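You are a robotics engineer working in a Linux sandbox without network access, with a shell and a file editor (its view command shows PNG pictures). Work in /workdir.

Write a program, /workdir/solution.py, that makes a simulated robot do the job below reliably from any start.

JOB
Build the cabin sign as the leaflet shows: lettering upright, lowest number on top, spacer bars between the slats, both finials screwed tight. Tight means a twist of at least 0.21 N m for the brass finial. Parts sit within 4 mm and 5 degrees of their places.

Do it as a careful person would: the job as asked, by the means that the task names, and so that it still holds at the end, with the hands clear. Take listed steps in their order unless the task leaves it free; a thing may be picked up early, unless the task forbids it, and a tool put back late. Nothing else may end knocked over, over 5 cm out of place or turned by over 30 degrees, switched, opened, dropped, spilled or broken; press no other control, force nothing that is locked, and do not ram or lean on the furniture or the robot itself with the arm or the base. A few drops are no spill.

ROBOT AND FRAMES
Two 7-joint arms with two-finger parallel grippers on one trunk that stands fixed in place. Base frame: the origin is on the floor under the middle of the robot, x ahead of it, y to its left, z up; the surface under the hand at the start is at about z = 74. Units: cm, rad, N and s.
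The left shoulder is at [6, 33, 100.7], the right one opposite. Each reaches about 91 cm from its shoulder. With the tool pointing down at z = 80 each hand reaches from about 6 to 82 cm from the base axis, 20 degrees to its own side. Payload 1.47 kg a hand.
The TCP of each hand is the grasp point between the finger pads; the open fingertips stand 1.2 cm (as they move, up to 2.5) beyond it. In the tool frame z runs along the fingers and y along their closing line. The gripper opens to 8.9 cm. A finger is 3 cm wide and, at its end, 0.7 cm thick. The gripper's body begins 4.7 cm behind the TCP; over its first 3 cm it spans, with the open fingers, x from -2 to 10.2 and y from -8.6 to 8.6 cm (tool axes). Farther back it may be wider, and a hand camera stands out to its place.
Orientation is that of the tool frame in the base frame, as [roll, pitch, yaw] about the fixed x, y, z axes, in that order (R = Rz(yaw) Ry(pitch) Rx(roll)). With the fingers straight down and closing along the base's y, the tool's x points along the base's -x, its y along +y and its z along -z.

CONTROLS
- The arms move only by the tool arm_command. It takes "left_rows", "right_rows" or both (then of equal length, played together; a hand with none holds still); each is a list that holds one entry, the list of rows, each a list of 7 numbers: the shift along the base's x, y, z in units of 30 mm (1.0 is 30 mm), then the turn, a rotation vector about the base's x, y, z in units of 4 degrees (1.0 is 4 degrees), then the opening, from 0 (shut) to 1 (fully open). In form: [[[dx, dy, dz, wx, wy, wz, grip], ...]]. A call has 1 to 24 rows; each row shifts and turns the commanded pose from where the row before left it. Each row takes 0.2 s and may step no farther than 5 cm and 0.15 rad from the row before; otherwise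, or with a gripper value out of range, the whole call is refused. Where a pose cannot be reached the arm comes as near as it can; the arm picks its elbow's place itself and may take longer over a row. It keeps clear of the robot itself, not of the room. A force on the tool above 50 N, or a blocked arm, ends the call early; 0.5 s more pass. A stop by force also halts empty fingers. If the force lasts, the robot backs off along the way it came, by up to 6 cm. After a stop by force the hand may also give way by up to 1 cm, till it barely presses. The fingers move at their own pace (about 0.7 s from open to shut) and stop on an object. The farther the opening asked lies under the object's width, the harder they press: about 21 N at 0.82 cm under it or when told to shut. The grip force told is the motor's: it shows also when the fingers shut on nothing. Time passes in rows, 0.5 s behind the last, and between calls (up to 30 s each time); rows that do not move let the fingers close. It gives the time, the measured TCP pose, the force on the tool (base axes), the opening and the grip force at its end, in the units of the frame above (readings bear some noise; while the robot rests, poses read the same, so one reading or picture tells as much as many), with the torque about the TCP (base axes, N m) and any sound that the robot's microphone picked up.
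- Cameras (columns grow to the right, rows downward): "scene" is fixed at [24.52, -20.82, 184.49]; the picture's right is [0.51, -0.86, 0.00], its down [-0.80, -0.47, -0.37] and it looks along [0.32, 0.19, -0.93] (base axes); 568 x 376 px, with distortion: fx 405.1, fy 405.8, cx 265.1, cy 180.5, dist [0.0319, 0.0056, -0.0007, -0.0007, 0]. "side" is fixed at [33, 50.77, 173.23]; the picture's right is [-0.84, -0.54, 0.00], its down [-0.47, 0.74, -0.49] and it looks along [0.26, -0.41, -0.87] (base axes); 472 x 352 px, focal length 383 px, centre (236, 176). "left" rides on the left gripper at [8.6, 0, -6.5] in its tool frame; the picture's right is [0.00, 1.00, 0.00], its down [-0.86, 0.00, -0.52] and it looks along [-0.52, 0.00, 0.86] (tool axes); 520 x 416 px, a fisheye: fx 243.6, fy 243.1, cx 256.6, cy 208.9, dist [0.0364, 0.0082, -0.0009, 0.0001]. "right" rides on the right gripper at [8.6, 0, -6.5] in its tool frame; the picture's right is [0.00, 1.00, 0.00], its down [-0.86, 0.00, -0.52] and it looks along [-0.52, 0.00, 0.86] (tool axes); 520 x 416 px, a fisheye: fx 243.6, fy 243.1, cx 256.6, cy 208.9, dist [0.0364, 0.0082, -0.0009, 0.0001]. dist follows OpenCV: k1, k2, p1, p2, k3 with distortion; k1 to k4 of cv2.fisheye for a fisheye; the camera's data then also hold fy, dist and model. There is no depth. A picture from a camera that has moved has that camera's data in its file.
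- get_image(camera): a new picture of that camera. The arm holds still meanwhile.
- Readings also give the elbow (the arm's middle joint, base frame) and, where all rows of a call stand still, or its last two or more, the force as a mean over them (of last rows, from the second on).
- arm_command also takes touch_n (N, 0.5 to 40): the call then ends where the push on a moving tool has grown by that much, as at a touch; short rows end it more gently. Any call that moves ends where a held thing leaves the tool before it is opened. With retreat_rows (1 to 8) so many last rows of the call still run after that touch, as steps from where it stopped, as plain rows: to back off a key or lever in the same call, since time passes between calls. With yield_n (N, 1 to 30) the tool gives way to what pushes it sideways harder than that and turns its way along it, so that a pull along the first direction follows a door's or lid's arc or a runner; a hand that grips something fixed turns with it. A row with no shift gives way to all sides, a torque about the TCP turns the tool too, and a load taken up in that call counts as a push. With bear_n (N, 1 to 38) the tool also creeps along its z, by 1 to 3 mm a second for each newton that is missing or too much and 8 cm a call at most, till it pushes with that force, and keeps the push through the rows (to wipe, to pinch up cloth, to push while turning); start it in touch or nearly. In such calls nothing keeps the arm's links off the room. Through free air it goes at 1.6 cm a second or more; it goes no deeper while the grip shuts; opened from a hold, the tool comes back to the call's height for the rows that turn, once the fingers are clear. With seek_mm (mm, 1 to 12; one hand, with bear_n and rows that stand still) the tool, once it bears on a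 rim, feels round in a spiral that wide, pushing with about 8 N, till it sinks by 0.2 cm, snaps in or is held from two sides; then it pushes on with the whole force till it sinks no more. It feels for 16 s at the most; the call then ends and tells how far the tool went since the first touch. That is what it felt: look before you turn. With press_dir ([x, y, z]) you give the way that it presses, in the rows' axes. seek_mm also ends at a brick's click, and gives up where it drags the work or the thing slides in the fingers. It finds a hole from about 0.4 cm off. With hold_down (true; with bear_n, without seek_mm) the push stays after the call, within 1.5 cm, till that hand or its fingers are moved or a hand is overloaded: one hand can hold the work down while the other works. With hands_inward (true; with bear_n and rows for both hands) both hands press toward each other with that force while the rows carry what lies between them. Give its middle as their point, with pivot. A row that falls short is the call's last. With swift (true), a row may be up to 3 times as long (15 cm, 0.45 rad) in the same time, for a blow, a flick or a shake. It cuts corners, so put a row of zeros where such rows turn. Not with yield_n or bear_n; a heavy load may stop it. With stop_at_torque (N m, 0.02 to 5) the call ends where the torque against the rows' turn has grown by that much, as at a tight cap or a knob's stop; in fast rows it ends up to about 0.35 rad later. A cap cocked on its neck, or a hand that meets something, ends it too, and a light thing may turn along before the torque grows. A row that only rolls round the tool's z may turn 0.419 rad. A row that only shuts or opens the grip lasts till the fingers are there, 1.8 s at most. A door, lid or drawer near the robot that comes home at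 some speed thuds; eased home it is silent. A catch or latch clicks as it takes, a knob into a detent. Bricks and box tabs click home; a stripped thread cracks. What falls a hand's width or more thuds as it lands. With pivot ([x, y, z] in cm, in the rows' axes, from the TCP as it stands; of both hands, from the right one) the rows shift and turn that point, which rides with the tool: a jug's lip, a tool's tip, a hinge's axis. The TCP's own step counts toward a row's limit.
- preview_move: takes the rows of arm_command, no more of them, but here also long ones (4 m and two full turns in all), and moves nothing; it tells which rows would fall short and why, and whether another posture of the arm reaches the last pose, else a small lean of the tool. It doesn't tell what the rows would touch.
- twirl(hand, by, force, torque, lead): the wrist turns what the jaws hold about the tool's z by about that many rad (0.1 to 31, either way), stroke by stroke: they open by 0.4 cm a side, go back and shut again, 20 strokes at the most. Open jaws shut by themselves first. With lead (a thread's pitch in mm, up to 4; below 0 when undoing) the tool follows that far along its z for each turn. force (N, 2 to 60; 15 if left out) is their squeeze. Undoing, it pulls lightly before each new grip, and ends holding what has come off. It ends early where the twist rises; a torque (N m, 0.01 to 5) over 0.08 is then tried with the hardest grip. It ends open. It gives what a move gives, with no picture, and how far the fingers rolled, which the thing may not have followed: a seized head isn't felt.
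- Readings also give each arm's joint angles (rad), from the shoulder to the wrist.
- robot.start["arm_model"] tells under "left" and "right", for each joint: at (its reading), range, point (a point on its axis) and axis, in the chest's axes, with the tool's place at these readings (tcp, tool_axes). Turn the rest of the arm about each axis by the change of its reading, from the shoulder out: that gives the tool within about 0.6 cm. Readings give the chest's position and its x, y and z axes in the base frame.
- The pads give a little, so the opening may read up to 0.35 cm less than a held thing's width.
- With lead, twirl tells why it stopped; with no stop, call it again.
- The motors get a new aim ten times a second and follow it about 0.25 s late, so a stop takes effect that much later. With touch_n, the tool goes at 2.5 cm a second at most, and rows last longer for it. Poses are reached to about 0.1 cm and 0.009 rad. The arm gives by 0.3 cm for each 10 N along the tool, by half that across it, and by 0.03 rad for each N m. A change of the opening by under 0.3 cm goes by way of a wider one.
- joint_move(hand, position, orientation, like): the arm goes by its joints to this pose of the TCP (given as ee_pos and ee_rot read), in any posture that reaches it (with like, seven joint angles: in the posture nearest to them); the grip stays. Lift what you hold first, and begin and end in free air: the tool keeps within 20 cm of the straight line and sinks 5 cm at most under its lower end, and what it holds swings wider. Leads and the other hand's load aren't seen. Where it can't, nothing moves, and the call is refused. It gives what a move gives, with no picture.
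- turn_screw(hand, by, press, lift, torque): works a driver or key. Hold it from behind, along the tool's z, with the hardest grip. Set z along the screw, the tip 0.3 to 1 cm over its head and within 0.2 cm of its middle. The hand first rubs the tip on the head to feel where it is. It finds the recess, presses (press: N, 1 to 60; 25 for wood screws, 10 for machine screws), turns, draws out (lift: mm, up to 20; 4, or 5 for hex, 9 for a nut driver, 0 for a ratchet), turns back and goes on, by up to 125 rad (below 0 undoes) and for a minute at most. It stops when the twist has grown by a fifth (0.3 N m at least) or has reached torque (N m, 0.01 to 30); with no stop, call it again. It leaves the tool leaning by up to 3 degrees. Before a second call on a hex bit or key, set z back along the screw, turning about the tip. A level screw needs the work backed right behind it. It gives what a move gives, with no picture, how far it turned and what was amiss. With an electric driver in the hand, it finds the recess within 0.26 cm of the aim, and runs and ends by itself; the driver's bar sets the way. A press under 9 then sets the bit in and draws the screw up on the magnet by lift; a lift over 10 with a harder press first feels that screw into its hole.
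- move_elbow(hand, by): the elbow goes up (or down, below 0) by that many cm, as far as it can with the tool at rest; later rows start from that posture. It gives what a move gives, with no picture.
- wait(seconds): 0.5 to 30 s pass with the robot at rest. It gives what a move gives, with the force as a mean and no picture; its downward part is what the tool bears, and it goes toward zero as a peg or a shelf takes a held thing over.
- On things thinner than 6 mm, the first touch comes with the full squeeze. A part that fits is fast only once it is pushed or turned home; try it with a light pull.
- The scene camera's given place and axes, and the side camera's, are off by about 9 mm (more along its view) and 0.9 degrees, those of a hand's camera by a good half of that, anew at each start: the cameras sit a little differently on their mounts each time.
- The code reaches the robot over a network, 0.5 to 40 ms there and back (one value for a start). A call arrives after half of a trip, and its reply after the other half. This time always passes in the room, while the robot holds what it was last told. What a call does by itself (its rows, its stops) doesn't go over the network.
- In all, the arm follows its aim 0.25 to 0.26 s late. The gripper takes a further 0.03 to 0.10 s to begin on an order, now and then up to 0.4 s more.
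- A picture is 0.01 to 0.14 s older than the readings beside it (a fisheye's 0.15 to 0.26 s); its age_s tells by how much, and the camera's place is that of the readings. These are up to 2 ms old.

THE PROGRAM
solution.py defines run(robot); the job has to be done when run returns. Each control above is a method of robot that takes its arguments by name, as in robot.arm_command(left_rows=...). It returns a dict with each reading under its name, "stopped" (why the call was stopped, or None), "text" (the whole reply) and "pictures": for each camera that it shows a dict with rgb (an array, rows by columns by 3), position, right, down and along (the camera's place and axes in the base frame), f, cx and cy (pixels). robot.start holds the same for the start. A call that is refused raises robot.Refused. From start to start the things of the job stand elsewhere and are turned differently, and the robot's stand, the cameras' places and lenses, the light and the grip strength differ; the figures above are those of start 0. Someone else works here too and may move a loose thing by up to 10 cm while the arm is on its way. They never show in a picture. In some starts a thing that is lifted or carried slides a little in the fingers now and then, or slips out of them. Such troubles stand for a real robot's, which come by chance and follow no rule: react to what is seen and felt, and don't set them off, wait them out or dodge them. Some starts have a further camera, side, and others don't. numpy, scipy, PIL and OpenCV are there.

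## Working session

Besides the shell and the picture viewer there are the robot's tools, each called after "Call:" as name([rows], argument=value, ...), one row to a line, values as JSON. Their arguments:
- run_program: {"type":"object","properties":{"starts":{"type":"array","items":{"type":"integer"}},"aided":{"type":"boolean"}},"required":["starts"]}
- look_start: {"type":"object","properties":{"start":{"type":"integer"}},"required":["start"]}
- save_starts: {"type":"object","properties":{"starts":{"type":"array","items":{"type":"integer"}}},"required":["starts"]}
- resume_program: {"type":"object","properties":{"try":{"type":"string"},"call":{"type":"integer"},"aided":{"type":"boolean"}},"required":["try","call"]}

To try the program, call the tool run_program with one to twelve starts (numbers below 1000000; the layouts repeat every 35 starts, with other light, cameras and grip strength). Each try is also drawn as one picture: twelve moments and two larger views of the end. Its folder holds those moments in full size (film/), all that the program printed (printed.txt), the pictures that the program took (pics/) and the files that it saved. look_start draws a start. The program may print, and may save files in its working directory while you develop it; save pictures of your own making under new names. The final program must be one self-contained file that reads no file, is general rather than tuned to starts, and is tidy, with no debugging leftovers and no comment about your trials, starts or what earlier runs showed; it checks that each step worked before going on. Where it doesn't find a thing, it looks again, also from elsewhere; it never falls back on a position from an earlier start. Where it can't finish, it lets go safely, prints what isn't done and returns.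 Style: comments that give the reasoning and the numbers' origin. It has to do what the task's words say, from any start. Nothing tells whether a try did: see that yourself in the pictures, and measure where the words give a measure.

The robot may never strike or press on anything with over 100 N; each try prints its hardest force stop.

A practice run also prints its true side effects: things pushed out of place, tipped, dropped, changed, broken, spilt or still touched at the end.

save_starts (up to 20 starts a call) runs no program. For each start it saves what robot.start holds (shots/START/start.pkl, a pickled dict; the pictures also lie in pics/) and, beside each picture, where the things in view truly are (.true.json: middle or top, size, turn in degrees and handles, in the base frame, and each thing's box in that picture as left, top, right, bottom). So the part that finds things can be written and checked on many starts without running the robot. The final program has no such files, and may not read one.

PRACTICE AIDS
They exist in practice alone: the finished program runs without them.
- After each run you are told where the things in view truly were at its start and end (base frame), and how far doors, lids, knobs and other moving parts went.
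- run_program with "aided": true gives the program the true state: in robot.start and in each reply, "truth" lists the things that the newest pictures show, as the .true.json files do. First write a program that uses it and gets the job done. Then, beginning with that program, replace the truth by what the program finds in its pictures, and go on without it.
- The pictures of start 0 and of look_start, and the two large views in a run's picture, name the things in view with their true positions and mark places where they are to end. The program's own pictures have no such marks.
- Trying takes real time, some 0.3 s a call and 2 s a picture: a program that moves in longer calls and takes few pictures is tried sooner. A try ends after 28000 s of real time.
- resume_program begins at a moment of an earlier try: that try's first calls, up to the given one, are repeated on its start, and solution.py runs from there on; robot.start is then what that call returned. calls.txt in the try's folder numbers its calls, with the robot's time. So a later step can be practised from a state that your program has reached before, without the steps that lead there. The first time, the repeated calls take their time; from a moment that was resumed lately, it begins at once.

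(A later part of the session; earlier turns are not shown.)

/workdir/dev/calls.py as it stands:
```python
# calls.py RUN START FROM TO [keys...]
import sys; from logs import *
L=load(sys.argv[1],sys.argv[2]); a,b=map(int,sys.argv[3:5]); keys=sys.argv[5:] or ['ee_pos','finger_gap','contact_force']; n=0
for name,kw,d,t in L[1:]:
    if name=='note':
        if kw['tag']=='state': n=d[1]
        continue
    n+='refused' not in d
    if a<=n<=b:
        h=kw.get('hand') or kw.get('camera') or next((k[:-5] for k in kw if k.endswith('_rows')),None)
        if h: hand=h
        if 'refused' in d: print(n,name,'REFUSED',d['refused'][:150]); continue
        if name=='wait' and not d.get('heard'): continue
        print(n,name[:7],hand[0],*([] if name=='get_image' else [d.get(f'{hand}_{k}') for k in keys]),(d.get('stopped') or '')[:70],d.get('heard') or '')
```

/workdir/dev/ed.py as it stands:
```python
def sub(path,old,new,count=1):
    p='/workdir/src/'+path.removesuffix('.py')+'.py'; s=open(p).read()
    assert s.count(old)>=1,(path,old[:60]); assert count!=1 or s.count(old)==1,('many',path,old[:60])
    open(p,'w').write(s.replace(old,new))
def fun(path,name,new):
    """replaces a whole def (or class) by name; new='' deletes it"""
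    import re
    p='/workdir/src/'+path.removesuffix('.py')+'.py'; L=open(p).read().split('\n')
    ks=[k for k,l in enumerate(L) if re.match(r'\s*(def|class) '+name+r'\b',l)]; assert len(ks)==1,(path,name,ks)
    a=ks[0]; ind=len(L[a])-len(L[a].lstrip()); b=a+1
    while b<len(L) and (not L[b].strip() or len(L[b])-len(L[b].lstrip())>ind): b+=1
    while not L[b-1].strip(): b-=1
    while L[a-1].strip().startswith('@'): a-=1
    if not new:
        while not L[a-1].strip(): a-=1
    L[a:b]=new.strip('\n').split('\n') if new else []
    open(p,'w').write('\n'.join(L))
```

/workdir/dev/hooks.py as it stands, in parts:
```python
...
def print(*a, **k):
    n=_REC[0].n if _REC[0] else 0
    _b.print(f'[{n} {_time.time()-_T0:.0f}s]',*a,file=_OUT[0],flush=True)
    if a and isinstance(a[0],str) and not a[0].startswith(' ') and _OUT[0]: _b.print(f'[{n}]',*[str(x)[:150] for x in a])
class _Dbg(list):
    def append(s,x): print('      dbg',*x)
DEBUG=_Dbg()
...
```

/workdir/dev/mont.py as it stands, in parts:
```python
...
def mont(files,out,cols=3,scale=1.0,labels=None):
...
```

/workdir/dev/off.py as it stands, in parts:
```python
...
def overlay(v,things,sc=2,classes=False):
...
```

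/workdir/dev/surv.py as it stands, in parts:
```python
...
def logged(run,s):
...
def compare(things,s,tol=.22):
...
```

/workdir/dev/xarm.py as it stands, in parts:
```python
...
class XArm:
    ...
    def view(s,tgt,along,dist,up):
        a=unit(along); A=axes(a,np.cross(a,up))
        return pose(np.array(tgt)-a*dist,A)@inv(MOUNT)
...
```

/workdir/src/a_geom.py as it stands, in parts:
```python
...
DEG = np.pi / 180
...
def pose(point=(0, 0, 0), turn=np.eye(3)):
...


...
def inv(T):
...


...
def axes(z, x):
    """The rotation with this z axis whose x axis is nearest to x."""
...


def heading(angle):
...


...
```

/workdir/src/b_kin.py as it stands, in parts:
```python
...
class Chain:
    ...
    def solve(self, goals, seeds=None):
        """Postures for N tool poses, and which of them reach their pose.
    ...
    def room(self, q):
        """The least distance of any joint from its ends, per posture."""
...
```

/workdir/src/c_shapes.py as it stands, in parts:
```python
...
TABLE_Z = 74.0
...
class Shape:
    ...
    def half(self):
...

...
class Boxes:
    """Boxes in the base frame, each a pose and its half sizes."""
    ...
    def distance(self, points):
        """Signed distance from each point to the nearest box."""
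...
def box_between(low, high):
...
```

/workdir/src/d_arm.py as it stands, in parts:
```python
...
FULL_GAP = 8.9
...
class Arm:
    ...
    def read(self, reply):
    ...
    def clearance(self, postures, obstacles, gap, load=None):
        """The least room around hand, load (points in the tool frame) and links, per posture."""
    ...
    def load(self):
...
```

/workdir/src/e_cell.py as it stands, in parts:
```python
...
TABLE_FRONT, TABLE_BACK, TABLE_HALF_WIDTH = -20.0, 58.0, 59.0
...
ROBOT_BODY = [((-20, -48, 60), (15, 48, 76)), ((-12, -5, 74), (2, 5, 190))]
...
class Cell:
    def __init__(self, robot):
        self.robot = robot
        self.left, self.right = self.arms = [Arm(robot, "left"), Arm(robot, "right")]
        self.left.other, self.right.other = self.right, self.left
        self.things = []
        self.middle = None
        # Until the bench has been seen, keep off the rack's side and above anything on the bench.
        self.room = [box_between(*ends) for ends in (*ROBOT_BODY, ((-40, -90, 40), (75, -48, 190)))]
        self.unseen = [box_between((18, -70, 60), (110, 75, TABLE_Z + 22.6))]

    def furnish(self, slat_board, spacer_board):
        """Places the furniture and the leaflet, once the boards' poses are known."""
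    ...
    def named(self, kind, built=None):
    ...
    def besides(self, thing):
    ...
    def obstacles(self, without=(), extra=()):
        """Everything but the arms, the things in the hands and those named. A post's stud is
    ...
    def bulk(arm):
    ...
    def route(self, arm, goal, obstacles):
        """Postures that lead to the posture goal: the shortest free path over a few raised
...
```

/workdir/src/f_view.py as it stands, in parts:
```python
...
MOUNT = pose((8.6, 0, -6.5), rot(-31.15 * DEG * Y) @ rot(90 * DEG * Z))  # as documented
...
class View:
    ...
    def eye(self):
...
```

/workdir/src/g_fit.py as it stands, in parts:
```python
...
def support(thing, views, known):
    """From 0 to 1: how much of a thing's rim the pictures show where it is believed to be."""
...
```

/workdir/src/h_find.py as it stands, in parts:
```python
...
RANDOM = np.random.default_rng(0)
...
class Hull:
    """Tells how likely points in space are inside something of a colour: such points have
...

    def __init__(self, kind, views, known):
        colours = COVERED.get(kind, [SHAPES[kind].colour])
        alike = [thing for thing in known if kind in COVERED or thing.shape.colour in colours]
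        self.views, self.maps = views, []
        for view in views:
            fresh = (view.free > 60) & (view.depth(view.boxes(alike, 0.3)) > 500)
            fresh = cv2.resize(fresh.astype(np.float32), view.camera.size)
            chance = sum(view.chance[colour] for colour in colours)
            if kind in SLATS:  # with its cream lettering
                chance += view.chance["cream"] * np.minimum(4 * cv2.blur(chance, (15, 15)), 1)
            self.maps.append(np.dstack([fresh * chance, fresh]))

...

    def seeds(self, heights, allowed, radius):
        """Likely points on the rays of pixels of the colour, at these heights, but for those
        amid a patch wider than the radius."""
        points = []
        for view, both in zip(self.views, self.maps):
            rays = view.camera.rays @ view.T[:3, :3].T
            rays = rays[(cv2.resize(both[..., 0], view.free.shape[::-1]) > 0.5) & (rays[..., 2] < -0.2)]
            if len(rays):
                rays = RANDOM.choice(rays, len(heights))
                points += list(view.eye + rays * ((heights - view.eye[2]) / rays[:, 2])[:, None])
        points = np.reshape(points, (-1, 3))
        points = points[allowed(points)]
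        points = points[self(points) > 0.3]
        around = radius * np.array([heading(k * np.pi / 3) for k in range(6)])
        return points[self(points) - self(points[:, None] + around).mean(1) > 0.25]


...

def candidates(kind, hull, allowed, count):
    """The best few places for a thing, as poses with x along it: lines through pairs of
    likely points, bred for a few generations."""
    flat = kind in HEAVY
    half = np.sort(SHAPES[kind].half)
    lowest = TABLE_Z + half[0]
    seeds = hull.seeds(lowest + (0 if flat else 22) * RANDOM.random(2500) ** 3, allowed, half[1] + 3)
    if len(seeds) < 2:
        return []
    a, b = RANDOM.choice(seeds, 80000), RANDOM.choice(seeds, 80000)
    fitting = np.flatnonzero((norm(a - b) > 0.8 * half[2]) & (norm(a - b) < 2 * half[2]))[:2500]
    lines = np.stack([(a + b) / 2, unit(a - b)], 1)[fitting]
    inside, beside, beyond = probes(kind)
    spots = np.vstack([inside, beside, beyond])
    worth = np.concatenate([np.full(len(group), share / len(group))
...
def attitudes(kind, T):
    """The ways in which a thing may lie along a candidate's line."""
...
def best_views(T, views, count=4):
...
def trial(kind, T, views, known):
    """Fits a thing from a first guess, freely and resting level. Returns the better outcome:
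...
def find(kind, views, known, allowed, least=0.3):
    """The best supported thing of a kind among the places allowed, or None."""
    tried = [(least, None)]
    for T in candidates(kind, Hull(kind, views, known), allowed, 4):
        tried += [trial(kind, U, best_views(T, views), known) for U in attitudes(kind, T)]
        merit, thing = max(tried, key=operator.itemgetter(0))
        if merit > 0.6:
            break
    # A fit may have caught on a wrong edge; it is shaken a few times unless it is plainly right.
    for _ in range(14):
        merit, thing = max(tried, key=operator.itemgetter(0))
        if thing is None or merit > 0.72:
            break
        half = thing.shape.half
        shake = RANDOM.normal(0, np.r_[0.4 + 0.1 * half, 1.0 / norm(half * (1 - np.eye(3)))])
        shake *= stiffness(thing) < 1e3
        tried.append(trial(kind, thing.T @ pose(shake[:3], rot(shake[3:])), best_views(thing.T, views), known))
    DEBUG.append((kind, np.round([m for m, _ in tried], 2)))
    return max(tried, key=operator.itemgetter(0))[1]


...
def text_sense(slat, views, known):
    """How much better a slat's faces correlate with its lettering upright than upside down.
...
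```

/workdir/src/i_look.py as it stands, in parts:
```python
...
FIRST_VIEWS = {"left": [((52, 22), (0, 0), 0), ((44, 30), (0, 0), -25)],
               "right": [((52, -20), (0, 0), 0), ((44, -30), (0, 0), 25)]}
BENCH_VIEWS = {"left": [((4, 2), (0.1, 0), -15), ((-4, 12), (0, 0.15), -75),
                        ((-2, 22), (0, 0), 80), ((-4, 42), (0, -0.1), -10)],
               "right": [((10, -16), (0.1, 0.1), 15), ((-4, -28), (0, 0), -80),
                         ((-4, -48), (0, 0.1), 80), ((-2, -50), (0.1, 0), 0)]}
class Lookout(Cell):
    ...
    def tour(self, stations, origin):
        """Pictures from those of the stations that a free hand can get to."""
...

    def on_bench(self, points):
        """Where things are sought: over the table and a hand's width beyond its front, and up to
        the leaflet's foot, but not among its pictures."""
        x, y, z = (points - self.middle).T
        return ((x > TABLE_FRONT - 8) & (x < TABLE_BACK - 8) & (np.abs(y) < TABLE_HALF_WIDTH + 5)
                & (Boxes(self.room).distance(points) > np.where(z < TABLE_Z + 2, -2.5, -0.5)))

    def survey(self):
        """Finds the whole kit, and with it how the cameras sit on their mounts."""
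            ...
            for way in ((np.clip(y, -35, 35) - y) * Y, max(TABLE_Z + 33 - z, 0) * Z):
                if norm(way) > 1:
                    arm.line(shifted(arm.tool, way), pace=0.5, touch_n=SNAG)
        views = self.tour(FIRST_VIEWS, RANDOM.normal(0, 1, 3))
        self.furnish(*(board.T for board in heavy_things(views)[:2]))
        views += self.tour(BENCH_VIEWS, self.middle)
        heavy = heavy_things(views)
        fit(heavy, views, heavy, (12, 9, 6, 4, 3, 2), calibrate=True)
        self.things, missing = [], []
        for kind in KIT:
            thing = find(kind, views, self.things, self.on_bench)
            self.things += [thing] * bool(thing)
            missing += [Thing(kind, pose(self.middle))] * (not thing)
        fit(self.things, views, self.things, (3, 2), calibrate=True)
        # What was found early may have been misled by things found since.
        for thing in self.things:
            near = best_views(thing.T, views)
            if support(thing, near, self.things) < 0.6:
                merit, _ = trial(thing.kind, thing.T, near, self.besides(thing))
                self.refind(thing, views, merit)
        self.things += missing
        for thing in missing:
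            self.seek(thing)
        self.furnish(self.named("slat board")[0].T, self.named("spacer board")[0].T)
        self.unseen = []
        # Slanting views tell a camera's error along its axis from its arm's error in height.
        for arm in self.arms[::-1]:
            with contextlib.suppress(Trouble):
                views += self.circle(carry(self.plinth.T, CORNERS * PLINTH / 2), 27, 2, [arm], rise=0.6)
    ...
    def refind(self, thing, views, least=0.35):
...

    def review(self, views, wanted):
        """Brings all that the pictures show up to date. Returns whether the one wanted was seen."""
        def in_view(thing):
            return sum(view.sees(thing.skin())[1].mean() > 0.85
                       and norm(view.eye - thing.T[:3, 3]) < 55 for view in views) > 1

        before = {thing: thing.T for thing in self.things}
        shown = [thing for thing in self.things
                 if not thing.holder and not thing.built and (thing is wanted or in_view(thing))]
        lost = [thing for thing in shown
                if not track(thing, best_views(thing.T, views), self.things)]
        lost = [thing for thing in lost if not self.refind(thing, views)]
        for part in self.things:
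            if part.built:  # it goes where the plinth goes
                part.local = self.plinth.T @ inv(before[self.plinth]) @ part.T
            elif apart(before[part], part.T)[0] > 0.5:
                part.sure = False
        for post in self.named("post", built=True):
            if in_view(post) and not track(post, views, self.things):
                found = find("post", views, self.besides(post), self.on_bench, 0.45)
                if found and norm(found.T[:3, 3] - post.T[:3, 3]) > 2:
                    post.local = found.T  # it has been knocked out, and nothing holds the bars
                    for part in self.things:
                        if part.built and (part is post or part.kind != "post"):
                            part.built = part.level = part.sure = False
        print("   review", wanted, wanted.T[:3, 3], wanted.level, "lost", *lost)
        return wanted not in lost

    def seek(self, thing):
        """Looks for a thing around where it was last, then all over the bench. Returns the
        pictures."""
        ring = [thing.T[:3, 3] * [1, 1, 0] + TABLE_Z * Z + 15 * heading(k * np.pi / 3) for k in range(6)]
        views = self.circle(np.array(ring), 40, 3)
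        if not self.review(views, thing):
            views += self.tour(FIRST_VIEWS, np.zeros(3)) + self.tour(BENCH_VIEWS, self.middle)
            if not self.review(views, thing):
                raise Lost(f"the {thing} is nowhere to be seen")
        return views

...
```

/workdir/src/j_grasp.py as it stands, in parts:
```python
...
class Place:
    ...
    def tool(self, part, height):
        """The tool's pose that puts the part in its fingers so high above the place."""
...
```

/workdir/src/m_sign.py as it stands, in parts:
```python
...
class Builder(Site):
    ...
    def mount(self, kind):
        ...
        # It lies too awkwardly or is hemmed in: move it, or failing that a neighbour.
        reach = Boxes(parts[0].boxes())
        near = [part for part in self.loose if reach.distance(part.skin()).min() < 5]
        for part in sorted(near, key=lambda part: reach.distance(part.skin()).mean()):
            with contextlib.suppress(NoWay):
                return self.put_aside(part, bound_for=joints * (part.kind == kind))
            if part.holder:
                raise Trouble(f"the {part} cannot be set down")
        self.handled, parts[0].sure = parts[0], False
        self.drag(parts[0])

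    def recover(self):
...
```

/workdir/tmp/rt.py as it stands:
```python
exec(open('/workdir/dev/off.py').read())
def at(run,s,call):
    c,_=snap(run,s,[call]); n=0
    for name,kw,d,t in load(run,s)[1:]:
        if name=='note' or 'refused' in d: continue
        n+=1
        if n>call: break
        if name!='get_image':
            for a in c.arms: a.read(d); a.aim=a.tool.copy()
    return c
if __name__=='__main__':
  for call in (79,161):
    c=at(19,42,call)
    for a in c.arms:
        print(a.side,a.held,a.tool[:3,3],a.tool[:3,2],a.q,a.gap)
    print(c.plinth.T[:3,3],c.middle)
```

View /workdir/tmp/a.png

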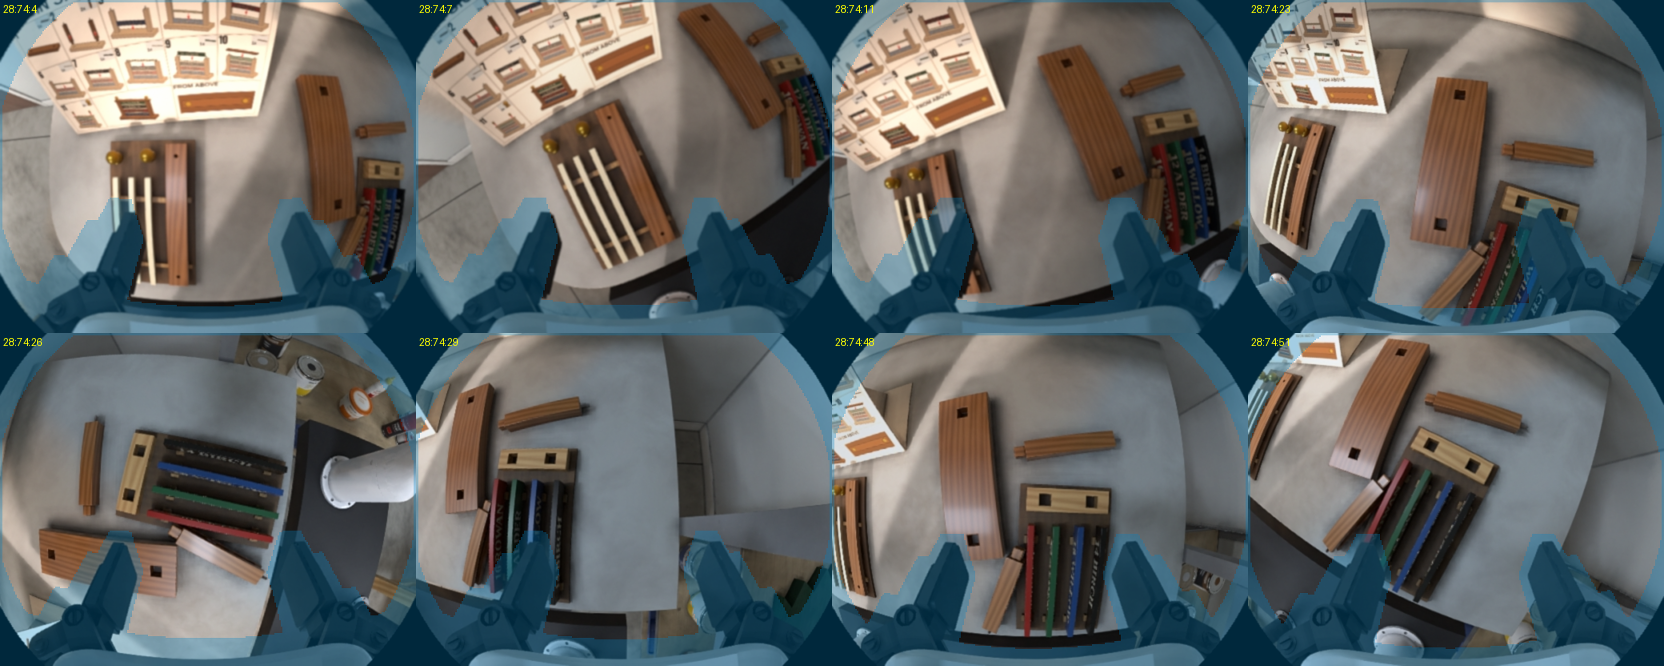

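```bash
cd /workdir && export OMP_NUM_THREADS=1 && cat > tmp/f2.py <<'EOF'
exec(open('/workdir/tmp/rt.py').read().split("if __name")[0])
c=at(28,74,7); arm=c.right
print(arm.q,arm.tool[:3,3],[arm.clearance(arm.q,Boxes([b]),FULL_GAP).round(1) for b in c.room+c.unseen])
for place,lean,up in FIRST_VIEWS['right']:
  for origin in RANDOM.normal(0,1,(3,3)):
    along = np.r_[lean, -1]
    camera = pose(origin + (*place, TABLE_Z + 40), axes(along, np.cross(along, heading(up * DEG))))
    goal = camera @ inv(MOUNT)
    q, good = arm.chain.solve(goal)
    print(origin,good,q,arm.chain.room(q),[arm.clearance(q,Boxes([b]),FULL_GAP).round(1) for b in c.room+c.unseen], c.route(arm,q[0],c.obstacles(extra=c.bulk(c.left))) is not None)
EOF
python tmp/f2.py | sed 's/array//g'; for d in runs/02[678]_*; do echo -n "$d: "; python - $d <<'EOF'
import sys,re
L=open(sys.argv[1]+'/out.txt').read()
print(re.search(r'\[(\d+)[^\]]*\]\s+dbg slat board',L)[1],end='; ')
EOF
done
```

```text
[ 0.84 -0.33 -0.19  2.06 -0.06  1.4  -2.48] [ 37.58 -11.05 107.33] [([22.1]), ([19.7]), ([-0.5]), ([7.4])]
[ 0.13 -0.13  0.64] [ True] [[ 0.36 -0.49  0.    2.47 -0.3   0.66  0.55]] [0.69] [([21.9]), ([19.8]), ([-0.7]), ([6.2])] False
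[ 0.1  -0.54  0.36] [ True] [[ 0.35 -0.49  0.    2.48 -0.29  0.65  0.54]] [0.68] [([21.9]), ([19.8]), ([-0.7]), ([5.9])] False
[ 1.3   0.95 -0.7 ] [ True] [[ 0.37 -0.42  0.    2.46 -0.33  0.62  0.59]] [0.7] [([22.]), ([19.6]), ([-0.1]), ([4.9])] False
[-1.27 -0.62  0.04] [ True] [[-0.14 -0.91  0.    2.72  0.37  0.9  -0.74]] [0.44] [([20.6]), ([16.8]), ([3.4]), ([5.6])] False
[-2.33 -0.22 -1.25] [ True] [[-0.13 -0.96  0.    2.78  0.36  0.89 -0.73]] [0.38] [([20.4]), ([17.]), ([3.7]), ([4.3])] False
[-0.73 -0.54 -0.32] [ True] [[-0.13 -0.89  0.    2.72  0.37  0.87 -0.74]] [0.44] [([20.7]), ([17.1]), ([3.5]), ([5.3])] False
runs/026_start118: 15; runs/026_start52: 13; runs/026_start54: 14; runs/026_start58: 13; runs/026_start62: 15; runs/026_start68: 13; runs/026_start75: 14; runs/026_start77: 14; runs/026_start78: 14; runs/026_start79: 15; runs/026_start80: 13; runs/026_start86: 15; runs/027_start103: 8; runs/027_start110: 16; runs/027_start113: 15; runs/027_start37: 16; runs/027_start39: 9; runs/027_start41: 11; runs/027_start46: 8; runs/027_start47: 13; runs/027_start49: 12; runs/027_start50: 14; runs/027_start53: 8; runs/027_start93: 14; runs/028_start55: 8; runs/028_start56: 12; runs/028_start57: 8; runs/028_start59: 7; runs/028_start60: 13; runs/028_start63: 8; runs/028_start64: 8; runs/028_start66: 7; runs/028_start67: 9; runs/028_start69: 16; runs/028_start74: 8; runs/028_start76: 14; 
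```

```bash
cd /workdir && export OMP_NUM_THREADS=1 && cat > tmp/f3.py <<'EOF'
exec(open('/workdir/dev/surv.py').read().split("if __name")[0])
cell,views=logged(28,74); print(len(views))
tours=iter([views[:2],views[2:9]]); circ=iter([views[-4:-2],views[-2:]])
cell.tour=lambda *a:next(tours); cell.circle=lambda *a,**k:next(circ); cell.seek=lambda t:print('  SEEK',t)
for arm in cell.arms: arm.line=lambda *a,**k:None
cell.survey(); print(*compare(cell.things,74))
for d in DEBUG:
    if d[0] in('black','post','text'): print(d)
b=cell.named('black')[0]; V=views[:9]
H=Hull('black',V,cell.besides(b))
for T in candidates('black',H,cell.on_bench,6):
    outs=[trial('black',U,best_views(T,V),cell.besides(b)) for U in attitudes('black',T)]
    m,t=max(outs,key=lambda o:o[0])
    print(T[:3,3],T[:3,0],round(m,2),t.T[:3,3],text_sense(t,V,cell.besides(b)))
mont([overlay(v,[],0.8,True) for v in (views[2],views[7],views[8])]+[overlay(views[7],cell.things,0.8)],'/workdir/tmp/a.png',4,1,['']*4)
EOF
python tmp/f3.py
```

```text
27
  SEEK post
black[-15.67  13.16  -0.8 ]L post[ 31.05 -13.92  -0.5 ]L
('post', array([ 0.3 ,  0.11,  0.21, -0.49,  0.26,  0.03,  0.06,  0.06, -0.27, -0.22, -0.92,  0.11,  0.13,  0.01,  0.11,  0.11,  0.13,  0.12,  0.14,  0.18,  0.16,  0.12,  0.04,  0.18,  0.19]))
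('post', array([ 0.3 ,  0.29,  0.03,  0.26,  0.11,  0.26, -0.49,  0.12, -0.25, -0.24, -0.87,  0.08, -0.14,  0.08, -0.51, -0.33, -0.71, -0.34,  0.4 ,  0.13,  0.22,  0.14,  0.18,  0.06,  0.06,  0.34,  0.41,
        0.41,  0.27,  0.36,  0.38,  0.41,  0.4 ,  0.34,  0.41,  0.41,  0.41,  0.28,  0.28]))
('black', array([ 0.3 , -1.89, -0.92, -0.35, -1.25,  0.11,  0.22,  0.  , -1.76,  0.08,  0.15, -0.4 ,  0.22,  0.38, -0.6 ,  0.27, -0.56, -0.83,  0.49,  0.13,  0.03,  0.35,  0.39,  0.27,  0.35,  0.44, -0.8 ,
        0.46,  0.46,  0.4 ,  0.34]))
('post', array([ 0.41,  0.27,  0.26,  0.2 ,  0.28,  0.09,  0.08, -0.15, -0.1 , -0.94, -0.52, -0.15, -0.12,  0.38,  0.65, -0.54,  0.23, -0.82,  0.22,  0.65,  0.65,  0.29,  0.65,  0.27,  0.65,  0.65,  0.65,
        0.65,  0.65,  0.65,  0.65,  0.5 ,  0.65]))
('black', array([ 0.39, -1.79,  0.25, -1.81, -0.81, -1.86, -1.37, -1.36, -1.47,  0.09,  0.11, -0.48,  0.19,  0.15,  0.2 ,  0.2 ,  0.25]))
('text', np.float64(0.2411825866709518))
('text', np.float64(0.499248616156848))
('text', np.float64(0.4324371933433006))
('text', np.float64(0.024076193546069873))
[18.34 33.07 74.98] [ 0.08 -1.   -0.04] -0.87 [17.33 34.27 72.41] 0.01792172739536669
[22.84  9.2  83.47] [-0.09  1.   -0.02] 0.16 [22.17  9.24 82.37] -0.043795307585331435
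[ 18.1  -18.43  75.19] [0.03 1.   0.03] 0.44 [ 18.96 -19.13  75.8 ] -0.051074786106789206
[22.4  34.82 81.94] [ 0.34 -0.72  0.61] -0.12 [21.27 35.2  80.76] 0.0
[ 20.73 -15.16  79.66] [ 0.27 -0.88  0.4 ] -1.03 [ 20.29 -14.97  78.35] -0.02352815092905642
[23.9  10.41 85.15] [0.19 0.89 0.4 ] 0.19 [24.38 10.31 86.04] 0.0
```

View /workdir/tmp/a.png

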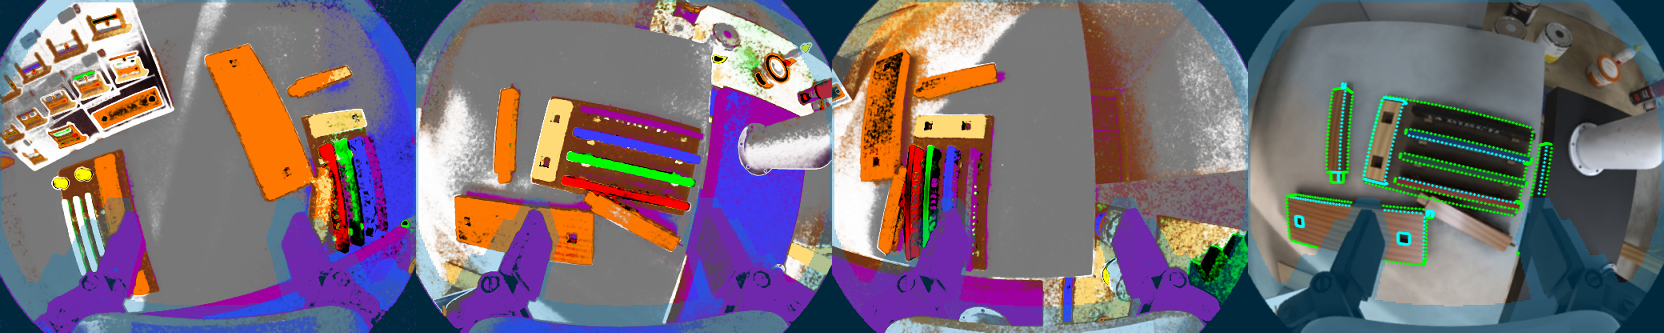

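```bash
cd /workdir && export OMP_NUM_THREADS=1 && cat > tmp/e6.py <<'EOF'
import sys; sys.path.insert(0,'/workdir/dev')
from ed import *
sub('h_find','''    def __init__(self, kind, views, known):
        colours''','''    def __init__(self, kind, views, known, allowed):
        colours''')
sub('h_find','''        self.views, self.maps = views, []
''','''        self.views, self.allowed, self.maps = views, allowed, []
''')
sub('h_find','''            fresh = cv2.resize(fresh.astype''','''            if kind in ("black", "blue"):  # so looks the robot's stand, beyond the table's front
                rays = view.camera.rays.reshape(-1, 3) @ view.T[:3, :3].T
                ground = view.eye + rays * (TABLE_Z - view.eye[2]) / np.minimum(rays[:, 2:], -0.01)
                fresh &= (allowed(ground) | (rays[:, 0] > 0.3)).reshape(fresh.shape)
            fresh = cv2.resize(fresh.astype''')
sub('h_find','def seeds(self, heights, allowed, radius):','def seeds(self, heights, radius):')
sub('h_find','points = points[allowed(points)]','points = points[self.allowed(points)]')
sub('h_find','def candidates(kind, hull, allowed, count):','def candidates(kind, hull, count):')
sub('h_find','RANDOM.random(2500) ** 3, allowed, half[1] + 3)','RANDOM.random(2500) ** 3, half[1] + 3)')
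sub('h_find','candidates(kind, Hull(kind, views, known), allowed, 4)','candidates(kind, Hull(kind, views, known, allowed), 4)')
fun('i_look','on_bench','''    def on_bench(self, points):
        """Where things are sought: over the table, and up to the leaflet's foot, but not among
        its pictures."""
        x, y, z = (points - self.middle).T
        return ((x > TABLE_FRONT) & (x < TABLE_BACK - 8) & (np.abs(y) < TABLE_HALF_WIDTH + 5)
                & (Boxes(self.room).distance(points) > np.where(z < TABLE_Z + 2, -2.5, -0.5)))
''')
sub('i_look','''        # What was found early may have been misled by things found since.
        for thing in self.things:
            near = best_views(thing.T, views)
            if support(thing, near, self.things) < 0.6:
                merit, _ = trial(thing.kind, thing.T, near, self.besides(thing))
                self.refind(thing, views, merit)
''','''        for thing in self.things:  # what was found early may have been misled by things found since
            self.question(thing, views)
''')
sub('i_look','''    def review(self, views, wanted):''','''    def question(self, thing, views):
        """Replaces a find that the pictures support poorly by a better one, if there is one."""
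        near = best_views(thing.T, views)
        if support(thing, near, self.things) < 0.6:
            merit, _ = trial(thing.kind, thing.T, near, self.besides(thing))
            self.refind(thing, views, max(merit, 0.3))

    def review(self, views, wanted):''')
sub('i_look','''        """Looks for a thing around where it was last, then all over the bench. Returns the
        pictures."""''','''        """Looks for a thing around where it was last. If it is not there, or is missed so often
        that it may be a phantom, the whole bench is searched. Returns the pictures."""''')
sub('i_look','''        if not self.review(views, thing):
            views += self.tour(FIRST_VIEWS, np.zeros(3)) + self.tour(BENCH_VIEWS, self.middle)
''','''        if not self.review(views, thing) or thing.missed % 3 == 2:
            views += self.tour(FIRST_VIEWS, np.zeros(3)) + self.tour(BENCH_VIEWS, self.middle)
            self.question(thing, views)
''')
sub('m_sign','''        self.handled, parts[0].sure = parts[0], False
''','''        self.handled, parts[0].sure = parts[0], False
        parts[0].missed += 1
''')
sub('e_cell','(75, -48, 190)','(75, -51, 190)')
sub('i_look','"right": [((52, -20), (0, 0), 0)','"right": [((52, -23), (0, 0), 0)')
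EOF
python tmp/e6.py; sed -i "s/H=Hull('black',V,cell.besides(b))/H=Hull('black',V,cell.besides(b),cell.on_bench)/; s/candidates('black',H,cell.on_bench,6)/candidates('black',H,6)/" tmp/f3.py; python tmp/f3.py | cut -c1-250; cat > tmp/f2.py <<'EOF'
exec(open('/workdir/tmp/rt.py').read().split("if __name")[0])
import os
for d in sorted(d for d in os.listdir('runs') if d[:3] in ('026','027','028')):
  run,s=int(d[:3]),int(d.split('start')[1])
  L=load(run,s)
  class R: start=L[0][2]
  c=Builder(R); out=[]
  for arm in c.arms:
    T=arm.tool.copy(); T[1,3]=np.clip(T[1,3],-35,35); T[2,3]=max(T[2,3],107); arm.q=arm.chain.solve(T,arm.q)[0][0]; arm.tool=T
  origin=RANDOM.normal(0,1,3)
  for arm in c.arms:
   out.append(round(float(arm.clearance(arm.q,c.obstacles(),FULL_GAP)[0]),1))
   for place,lean,up in FIRST_VIEWS[arm.side]:
    along = np.r_[lean, -1]
    camera = pose(origin + (*place, TABLE_Z + 40), axes(along, np.cross(along, heading(up * DEG))))
    goal = camera @ inv(MOUNT)
    q, good = arm.chain.solve(goal)
    ok=arm.clearance(q,c.obstacles(),FULL_GAP)[0]>1 and c.route(arm,q[0],c.obstacles()) is not None
    out.append('ok' if ok else 'NO')
    if ok: arm.q=q[0]; arm.tool=goal
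  if 'NO' in out: print(run,s,out)
EOF
python tmp/f2.py
```

```text
27
  SEEK slat 18
  SEEK slat 14
black[  9.8   36.93 -76.64] blue[  9.59  32.33 -76.55] post[ 31.06 -13.94  -0.5 ]L
('post', array([ 0.3 ,  0.3 ,  0.4 ,  0.28,  0.2 ,  0.28,  0.39,  0.13, -0.06, -0.35, -0.89,  0.13, -0.1 ,  0.14,  0.04,  0.07, -0.24,  0.  , -0.09,  0.16,  0.1 ,  0.21,  0.11,  0.28,  0.2 ,  0.06, -1.54,
        0.39,  0.35,  0.4 ,  0.39,  0.26,  0.28,  0.39,  0.42,  0.38,  0.42,  0.42,  0.26]))
('post', array([ 0.3 ,  0.18,  0.18,  0.1 ,  0.09,  0.14,  0.2 ,  0.04, -0.04, -0.09, -0.03, -0.14, -0.51,  0.13,  0.07,  0.26, -0.12,  0.11, -0.14,  0.27,  0.29,  0.22,  0.19,  0.33, -0.14,  0.14,  0.19,
        0.02, -0.48, -0.05,  0.22,  0.25,  0.13, -0.31, -0.14, -0.77,  0.2 ,  0.17, -0.59]))
('black', array([ 0.3 ,  0.06,  0.17,  0.15,  0.16, -0.02,  0.05,  0.07,  0.03,  0.04,  0.2 ,  0.07,  0.19,  0.05, -0.01,  0.03,  0.03]))
('post', array([ 0.42,  0.39,  0.3 ,  0.39,  0.29, -0.38,  0.18,  0.15,  0.18, -0.2 , -0.55, -0.5 , -0.28,  0.24,  0.38,  0.3 , -0.7 ,  0.3 , -0.78, -0.21,  0.08, -0.8 , -0.48, -0.19,  0.08]))
('post', array([ 0.3 ,  0.23,  0.29,  0.13,  0.13,  0.22,  0.27,  0.12,  0.02,  0.2 ,  0.04,  0.25,  0.25,  0.02,  0.22,  0.22,  0.15,  0.2 ,  0.27,  0.14,  0.17, -0.4 ,  0.17,  0.18,  0.09]))
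('text', np.float64(0.24156510261379416))
('text', np.float64(0.5003694068472698))
('text', np.float64(-0.007065866441611156))
('text', np.float64(0.005136275931993953))
[ 34.59 -32.48  77.4 ] [-1.    0.04  0.05] 0.5 [ 34.85 -32.2   76.6 ] 0.2552341291669539
[ 36.39 -30.63  78.56] [0.95 0.26 0.17] 0.07 [ 36.77 -30.59  79.09] -0.01826490919022072
[ 39.65 -30.92  78.46] [ 0.9  -0.38 -0.2 ] 0.03 [ 39.23 -30.77  76.6 ] -0.05458959874149716
[ 27.32 -30.11  85.86] [0.48 0.2  0.85] -0.06 [ 27.61 -30.04  85.51] 0.0
[ 36.85 -30.46  85.31] [ 0.49 -0.25 -0.84] 0.03 [ 36.63 -30.39  84.95] -0.014055643209020969
[ 36.94 -28.42  80.34] [-0.84 -0.44 -0.32] 0.11 [ 37.16 -28.32  80.71] 0.02515647318239042
26 62 [7.3, 'ok', 'ok', -7.0, 'NO', 'NO']
```

```bash
cd /workdir && export OMP_NUM_THREADS=1 && cat > tmp/f3.py <<'EOF'
exec(open('/workdir/dev/surv.py').read().split("if __name")[0])
cell,views=logged(28,74); print(len(views))
tours=iter([views[:2],views[2:9]]); circ=iter([views[-4:-2],views[-2:]])
cell.tour=lambda *a:next(tours); cell.circle=lambda *a,**k:next(circ); cell.seek=lambda t:print('  SEEK',t)
for arm in cell.arms: arm.line=lambda *a,**k:None
_c=candidates
def candidates(kind,h,n):
    r=_c(kind,h,n)
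    if kind in('blue','black','slat board'): print(kind,cell.middle,[T[:3,3].round(1) for T in r])
    return r
cell.survey(); print(*compare(cell.things,74))
for d in DEBUG:
    if d[0] in('black','blue','slat board'): print(d)
EOF
python tmp/f3.py | sed 's/array//g' | cut -c1-250
```

```text
27
slat board None [([41.4, 33. , 74.4]), ([ 40.2, -25.4,  74.4]), ([ 43.3, -24.4,  74.4]), ([ 41.6, -22. ,  74.4])]
slat board [44.6   4.33  0.  ] [([ 38.9, -25.5,  74.4]), ([41.7, 40.3, 74.4]), ([ 38.3, -22.3,  74.4]), ([ 28.5, -23.8,  74.4])]
slat board [44.6   4.33  0.  ] [([ 38.6, -25.7,  74.4]), ([42. , 33.4, 74.4]), ([ 38.9, -21. ,  74.4]), ([ 29.3, -24.7,  74.4])]
blue [44.6   4.33  0.  ] [([ 37.8, -27.8,  77.7]), ([ 36.8, -27.6,  78. ]), ([ 37.8, -30. ,  76.3]), ([ 36. , -26.3,  79. ])]
black [44.6   4.33  0.  ] [([ 37.1, -32.6,  77.4]), ([ 38.4, -30.1,  79.4]), ([ 36.6, -28.4,  80.2]), ([ 38.6, -27.3,  80.8])]
slat board [44.6   4.33  0.  ] [([ 41.9, -25.9,  74.4]), ([ 30. , -24.7,  74.4]), ([ 39.7, -23. ,  74.4]), ([ 47.3, -27. ,  74.4])]
  SEEK slat 18
  SEEK slat 14
black[  9.8   36.93 -76.64] blue[  9.59  32.33 -76.55] post[ 31.06 -13.94  -0.5 ]L
('slat board', ([-1.  ,  0.21,  0.21,  0.03,  0.02,  0.07,  0.06,  0.18,  0.12,  0.21,  0.06,  0.21,  0.21, -0.3 ,  0.21,  0.21,  0.21, -0.16,  0.21, -0.14, -0.21,  0.07,  0.03]))
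('slat board', ([-1.  ,  0.65,  0.26,  0.65,  0.66,  0.42,  0.34,  0.15,  0.68,  0.07,  0.68,  0.65,  0.45,  0.65,  0.64,  0.23,  0.55]))
('slat board', ([0.3 , 0.36, 0.72]))
('blue', ([ 0.3 ,  0.21,  0.23,  0.18,  0.15,  0.03,  0.14, -0.07,  0.11,  0.12, -0.05, -0.15, -0.18,  0.2 ,  0.24,  0.08,  0.14]))
('black', ([ 0.3 ,  0.06,  0.17,  0.15,  0.16, -0.02,  0.05,  0.07,  0.03,  0.04,  0.2 ,  0.07,  0.19,  0.05, -0.01,  0.03,  0.03]))
('slat board', ([0.77, 0.29, 0.24]))
```

```bash
cd /workdir && export OMP_NUM_THREADS=1 && cat > tmp/e7.py <<'EOF'
import sys; sys.path.insert(0,'/workdir/dev')
from ed import *
sub('i_look','return ((x > TABLE_FRONT) &','return ((x > TABLE_FRONT - 2) &')
sub('i_look','''        self.things, missing = [], []
''','''        self.furnish(*(board.T for board in heavy[:2]))
        self.things, missing = [], []
''')
EOF
python tmp/e7.py; python tmp/f3.py | sed 's/array//g' | cut -c1-200 | tail -8; cat > tmp/f4.py <<'EOF'
exec(open('/workdir/tmp/rt.py').read().split("if __name")[0])
import os
seen=set()
for d in sorted(os.listdir('runs')):
  run,s=int(d[:3]),int(d.split('start')[1])
  if run<19 or s in seen: continue
  seen.add(s)
  try: L=load(run,s)
  except Exception: continue
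  S=L[0][2]
  if S['clock']>0: continue
  class R: start=S
  c=Builder(R); arm=c.right
  r=arm.clearance(arm.q,c.obstacles(),FULL_GAP)[0]
  if r<1.5: print(run,s,s%35,round(r,1),S['right_ee_pos'],S['right_elbow'],arm.q)
EOF
python tmp/f4.py; cd dev; python calls.py 26 62 0 16
```

```text
('blue', ([ 0.3 ,  0.58,  0.21,  0.22,  0.3 , -1.07, -0.37,  0.24, -1.71, -0.06,  0.06,  0.07,  0.09,  0.09,  0.1 ,  0.1 , -0.11,  0.58,  0.58,  0.31,  0.58,  0.58,  0.49,  0.29,  0.58,  0.31,  0.58,
        0.58,  0.58,  0.31,  0.35]))
('black', ([ 0.3 , -0.97, -1.04,  0.22,  0.23,  0.12, -0.02,  0.08,  0.06,  0.36, -0.8 , -0.8 , -1.1 ,  0.03, -0.05,  0.1 , -0.04,  0.33, -1.66, -1.17, -1.04, -1.75, -1.6 ,  0.34,  0.34,  0.28, -1.83,
       -1.82,  0.44, -1.36, -1.85]))
('slat board', ([0.78, 0.78, 0.38]))
('blue', ([ 0.59,  0.59,  0.35,  0.13,  0.31, -1.72, -0.06, -0.67, -1.23,  0.35,  0.26,  0.07,  0.2 , -1.75, -0.34, -1.35, -1.29]))
('black', ([ 0.3 , -0.01, -0.04, -0.02,  0.13, -2.23, -1.6 , -2.15, -1.08,  0.36, -1.3 , -1.41, -1.  , -0.92,  0.28,  0.27,  0.26,  0.17, -1.77,  0.14, -1.85, -1.82,  0.33,  0.33, -1.83, -0.81, -1.48,
        0.34, -1.13,  0.25, -1.77]))
19 35 0 -3.6 [42.76, -17.72, 101.83] [8.7, -43.28, 128.6] [ 1.43 -0.45 -0.88  2.16 -0.36  1.3  -2.44]
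19 42 7 0.4 [37.16, -12.3, 109.02] [4.49, -39.54, 129.6] [ 1.05 -0.38 -0.37  2.04 -0.14  1.46 -2.42]
23 40 5 -9.3 [29.13, -51.1, 104.1] [-2.77, -22.91, 127.28] [-0.82 -0.65  0.11  2.39  0.07  1.39  2.4 ]
23 73 3 -10.8 [42.12, -27.06, 108.13] [9.19, -52.09, 123.58] [ 1.52 -0.81 -0.89  2.04 -0.6   1.66 -2.39]
26 118 13 -1.1 [43.45, -15.97, 99.69] [9.01, -40.46, 129.57] [ 1.42 -0.35 -0.88  2.17 -0.29  1.21 -2.47]
26 54 19 -4.4 [41.84, -19.83, 107.7] [7.21, -44.27, 128.23] [ 1.34 -0.5  -0.76  2.04 -0.34  1.48 -2.47]
26 62 27 -6.8 [41.24, -21.01, 103.1] [6.98, -46.76, 126.62] [ 1.38 -0.59 -0.83  2.2  -0.43  1.39 -2.42]
26 75 5 -0.4 [43.81, -14.94, 104.43] [8.82, -40.08, 129.25] [ 1.45 -0.34 -0.87  2.03 -0.27  1.35 -2.47]
26 77 7 -1.4 [43.45, -15.96, 99.09] [9.0, -40.87, 129.16] [ 1.45 -0.36 -0.92  2.18 -0.31  1.2  -2.46]
26 78 8 -8.4 [40.27, -22.78, 103.68] [6.6, -48.35, 126.39] [ 1.35 -0.66 -0.8   2.22 -0.46  1.44 -2.41]
26 79 9 -3.7 [42.47, -18.4, 101.75] [7.53, -43.28, 128.68] [ 1.36 -0.45 -0.83  2.18 -0.34  1.3  -2.46]
26 86 16 0.2 [43.87, -14.79, 100.93] [9.07, -39.2, 129.63] [ 1.42 -0.31 -0.87  2.12 -0.25  1.24 -2.48]
27 113 8 -7.1 [41.06, -21.39, 104.33] [7.1, -47.19, 126.65] [ 1.38 -0.61 -0.81  2.17 -0.43  1.43 -2.41]
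27 39 4 -2.3 [43.23, -16.54, 102.54] [9.15, -41.96, 128.88] [ 1.44 -0.41 -0.88  2.11 -0.32  1.31 -2.45]
27 46 11 -3.9 [42.61, -18.02, 102.67] [8.43, -44.08, 128.23] [ 1.43 -0.47 -0.86  2.14 -0.36  1.33 -2.43]
27 50 15 -2.8 [35.93, -15.62, 108.64] [3.42, -42.68, 128.54] [ 1.08 -0.5  -0.42  2.12 -0.2   1.49 -2.41]
27 53 18 -3.3 [42.87, -17.43, 101.01] [8.9, -43.01, 128.72] [ 1.44 -0.44 -0.89  2.17 -0.35  1.28 -2.44]
28 55 20 -7.0 [41.05, -21.36, 104.92] [7.12, -47.03, 126.79] [ 1.38 -0.6  -0.81  2.15 -0.43  1.45 -2.42]
28 57 22 -3.1 [42.98, -17.24, 106.06] [8.89, -43.07, 128.56] [ 1.47 -0.45 -0.86  2.03 -0.34  1.42 -2.43]
28 59 24 0.5 [37.16, -12.32, 109.54] [4.44, -39.36, 129.66] [ 1.04 -0.38 -0.36  2.02 -0.13  1.48 -2.43]
28 60 25 -6.8 [40.87, -21.73, 107.45] [6.91, -46.88, 126.98] [ 1.37 -0.6  -0.78  2.09 -0.41  1.51 -2.43]
28 64 29 -2.8 [43.01, -17.11, 99.67] [8.9, -42.21, 128.83] [ 1.44 -0.42 -0.9   2.2  -0.35  1.23 -2.44]
28 66 31 -3.9 [42.44, -18.48, 107.99] [8.31, -43.96, 128.3] [ 1.44 -0.48 -0.83  2.   -0.35  1.49 -2.44]
28 67 32 -1.2 [43.58, -15.62, 103.23] [8.99, -40.74, 129.32] [ 1.45 -0.37 -0.87  2.08 -0.29  1.32 -2.46]
908 1 1 -4.3 [42.49, -18.34, 102.64] [8.29, -44.08, 128.14] [ 1.42 -0.48 -0.86  2.15 -0.37  1.34 -2.43]
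908 31 31 -6.7 [41.34, -20.85, 101.76] [7.4, -46.72, 127.07] [ 1.38 -0.58 -0.84  2.23 -0.44  1.35 -2.41]
1 arm_com l [43.26, 16.16, 107.02] 8.86 [0.2, -0.1, 0.3]  
2 arm_com r [41.2, -21.02, 107.06] 8.86 [-0.5, 1.2, -0.2]  
3 joint_m l [48.09, 21.87, 104.69] 8.86 [0.2, 0.1, 0.7]  
5 get_ima l  
6 joint_m l [40.5, 31.56, 104.61] 8.86 [-0.4, -0.4, 0.7]  
8 get_ima l  
9 joint_m r [48.15, -20.07, 119.62] 8.86 [0.0, 0.2, -0.8]  
10 joint_m r [48.13, -20.16, 104.68] 8.86 [-0.3, 0.2, 0.2]  
12 get_ima r  
13 joint_m r [40.52, -31.86, 104.61] 8.86 [-0.5, -0.2, 0.3]  
15 get_ima r  
16 joint_m l [46.26, 0.34, 103.68] 8.86 [0.4, -0.7, 0.9]  
```

```bash
cd /workdir && export OMP_NUM_THREADS=1 && cat > tmp/e8.py <<'EOF'
import sys; sys.path.insert(0,'/workdir/dev')
from ed import *
sub('h_find','allowed(ground) |','allowed(ground - 4 * X) |')
sub('e_cell','''        # Until the bench has been seen, keep off the rack's side and above anything on the bench.
        self.room = [box_between(*ends) for ends in (*ROBOT_BODY, ((-40, -90, 40), (75, -51, 190)))]
''','''        # Until the bench has been seen, keep above anything on it, and go no farther towards the
        # rack than the elbow's housing is already, or is with the elbow straight up.
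        rack = (-40, -90, 40), (75, min(robot.start["right_elbow"][1] - 14, -51), 190)
        self.room = [box_between(*ends) for ends in (*ROBOT_BODY, rack)]
''')
EOF
python tmp/e8.py; python tmp/f2.py & python tmp/f3.py | sed 's/array//g' | cut -c1-200 | grep -v '^ *[-0-9]'; wait
```

```text
slat board None [([41.4, 33. , 74.4]), ([ 40.2, -25.4,  74.4]), ([ 43.3, -24.4,  74.4]), ([ 41.6, -22. ,  74.4])]
slat board [44.6   4.33  0.  ] [([ 38.9, -25.5,  74.4]), ([41.7, 40.3, 74.4]), ([ 38.3, -22.3,  74.4]), ([ 28.5, -23.8,  74.4])]
slat board [40.32  4.14  0.  ] [([ 38.6, -25.7,  74.4]), ([ 50.7, -26.3,  74.4]), ([42.3, 40.6, 74.4]), ([ 38.5, -21.6,  74.4])]
blue [40.32  4.14  0.  ] [([ 35.5, -28. ,  77.7]), ([ 35.4, -26. ,  79.1]), ([ 34.9, -26.3,  79. ]), ([ 36. , -27.5,  82.2])]
black [40.32  4.14  0.  ] [([ 34.9, -32.6,  77.6]), ([ 35. , -30.2,  78.8]), ([ 39.4, -32.4,  77.6]), ([ 34.4, -30.6,  78.6])]
slat board [40.32  4.14  0.  ] [([ 44.4, -26.1,  74.4]), ([ 33.7, -25.8,  74.4]), ([ 39.6, -23.1,  74.4]), ([ 39.3, -16.8,  74.4])]
blue [40.32  4.14  0.  ] [([ 35.5, -27.9,  77.6]), ([ 35.3, -29. ,  77.1]), ([ 36.4, -27.9,  77.9]), ([ 38.3, -27.9,  81. ])]
black [40.32  4.14  0.  ] [([ 34.7, -32.5,  77.3]), ([ 35. , -30.3,  78.7]), ([ 36.2, -30.6,  78.7]), ([ 38.4, -29.5,  79.5])]
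  SEEK post
post[ 30.71 -11.92  -0.5 ]L post[-0.29  1.88  0.  ]L
('slat board', ([-1.  ,  0.21,  0.21,  0.03,  0.02,  0.07,  0.06,  0.18,  0.12,  0.21,  0.06,  0.21,  0.21, -0.3 ,  0.21,  0.21,  0.21, -0.16,  0.21, -0.14, -0.21,  0.07,  0.03]))
('slat board', ([-1.  ,  0.65,  0.26,  0.65,  0.66,  0.42,  0.34,  0.15,  0.68,  0.07,  0.68,  0.65,  0.45,  0.65,  0.64,  0.23,  0.55]))
('slat board', ([0.3 , 0.36, 0.72]))
('blue', ([0.3 , 0.58, 0.24, 0.29, 0.22, 0.28, 0.23, 0.06, 0.28, 0.14, 0.14, 0.04, 0.17, 0.33, 0.05, 0.05, 0.11, 0.58, 0.58, 0.29, 0.32, 0.27, 0.58, 0.28, 0.58, 0.57, 0.58, 0.58, 0.25, 0.4 , 0.58]))
('black', ([ 0.3 ,  0.5 ,  0.15,  0.16,  0.25,  0.02,  0.18,  0.1 ,  0.05, -0.49,  0.11, -0.12,  0.1 , -0.08,  0.14,  0.09,  0.13,  0.06,  0.27,  0.2 ,  0.5 ,  0.21,  0.19,  0.5 ,  0.25,  0.26,  0.3 ,
('slat board', ([0.86, 0.35, 0.29]))
('blue', ([ 0.58,  0.58,  0.19,  0.58,  0.24, -0.36,  0.01,  0.04,  0.01,  0.06,  0.12, -0.05, -0.31, -0.01,  0.05,  0.03,  0.04]))
('black', ([ 0.51,  0.51,  0.15,  0.25,  0.19,  0.06,  0.15,  0.05,  0.09, -0.18,  0.06, -0.  ,  0.09, -0.45,  0.18,  0.01,  0.15]))
```

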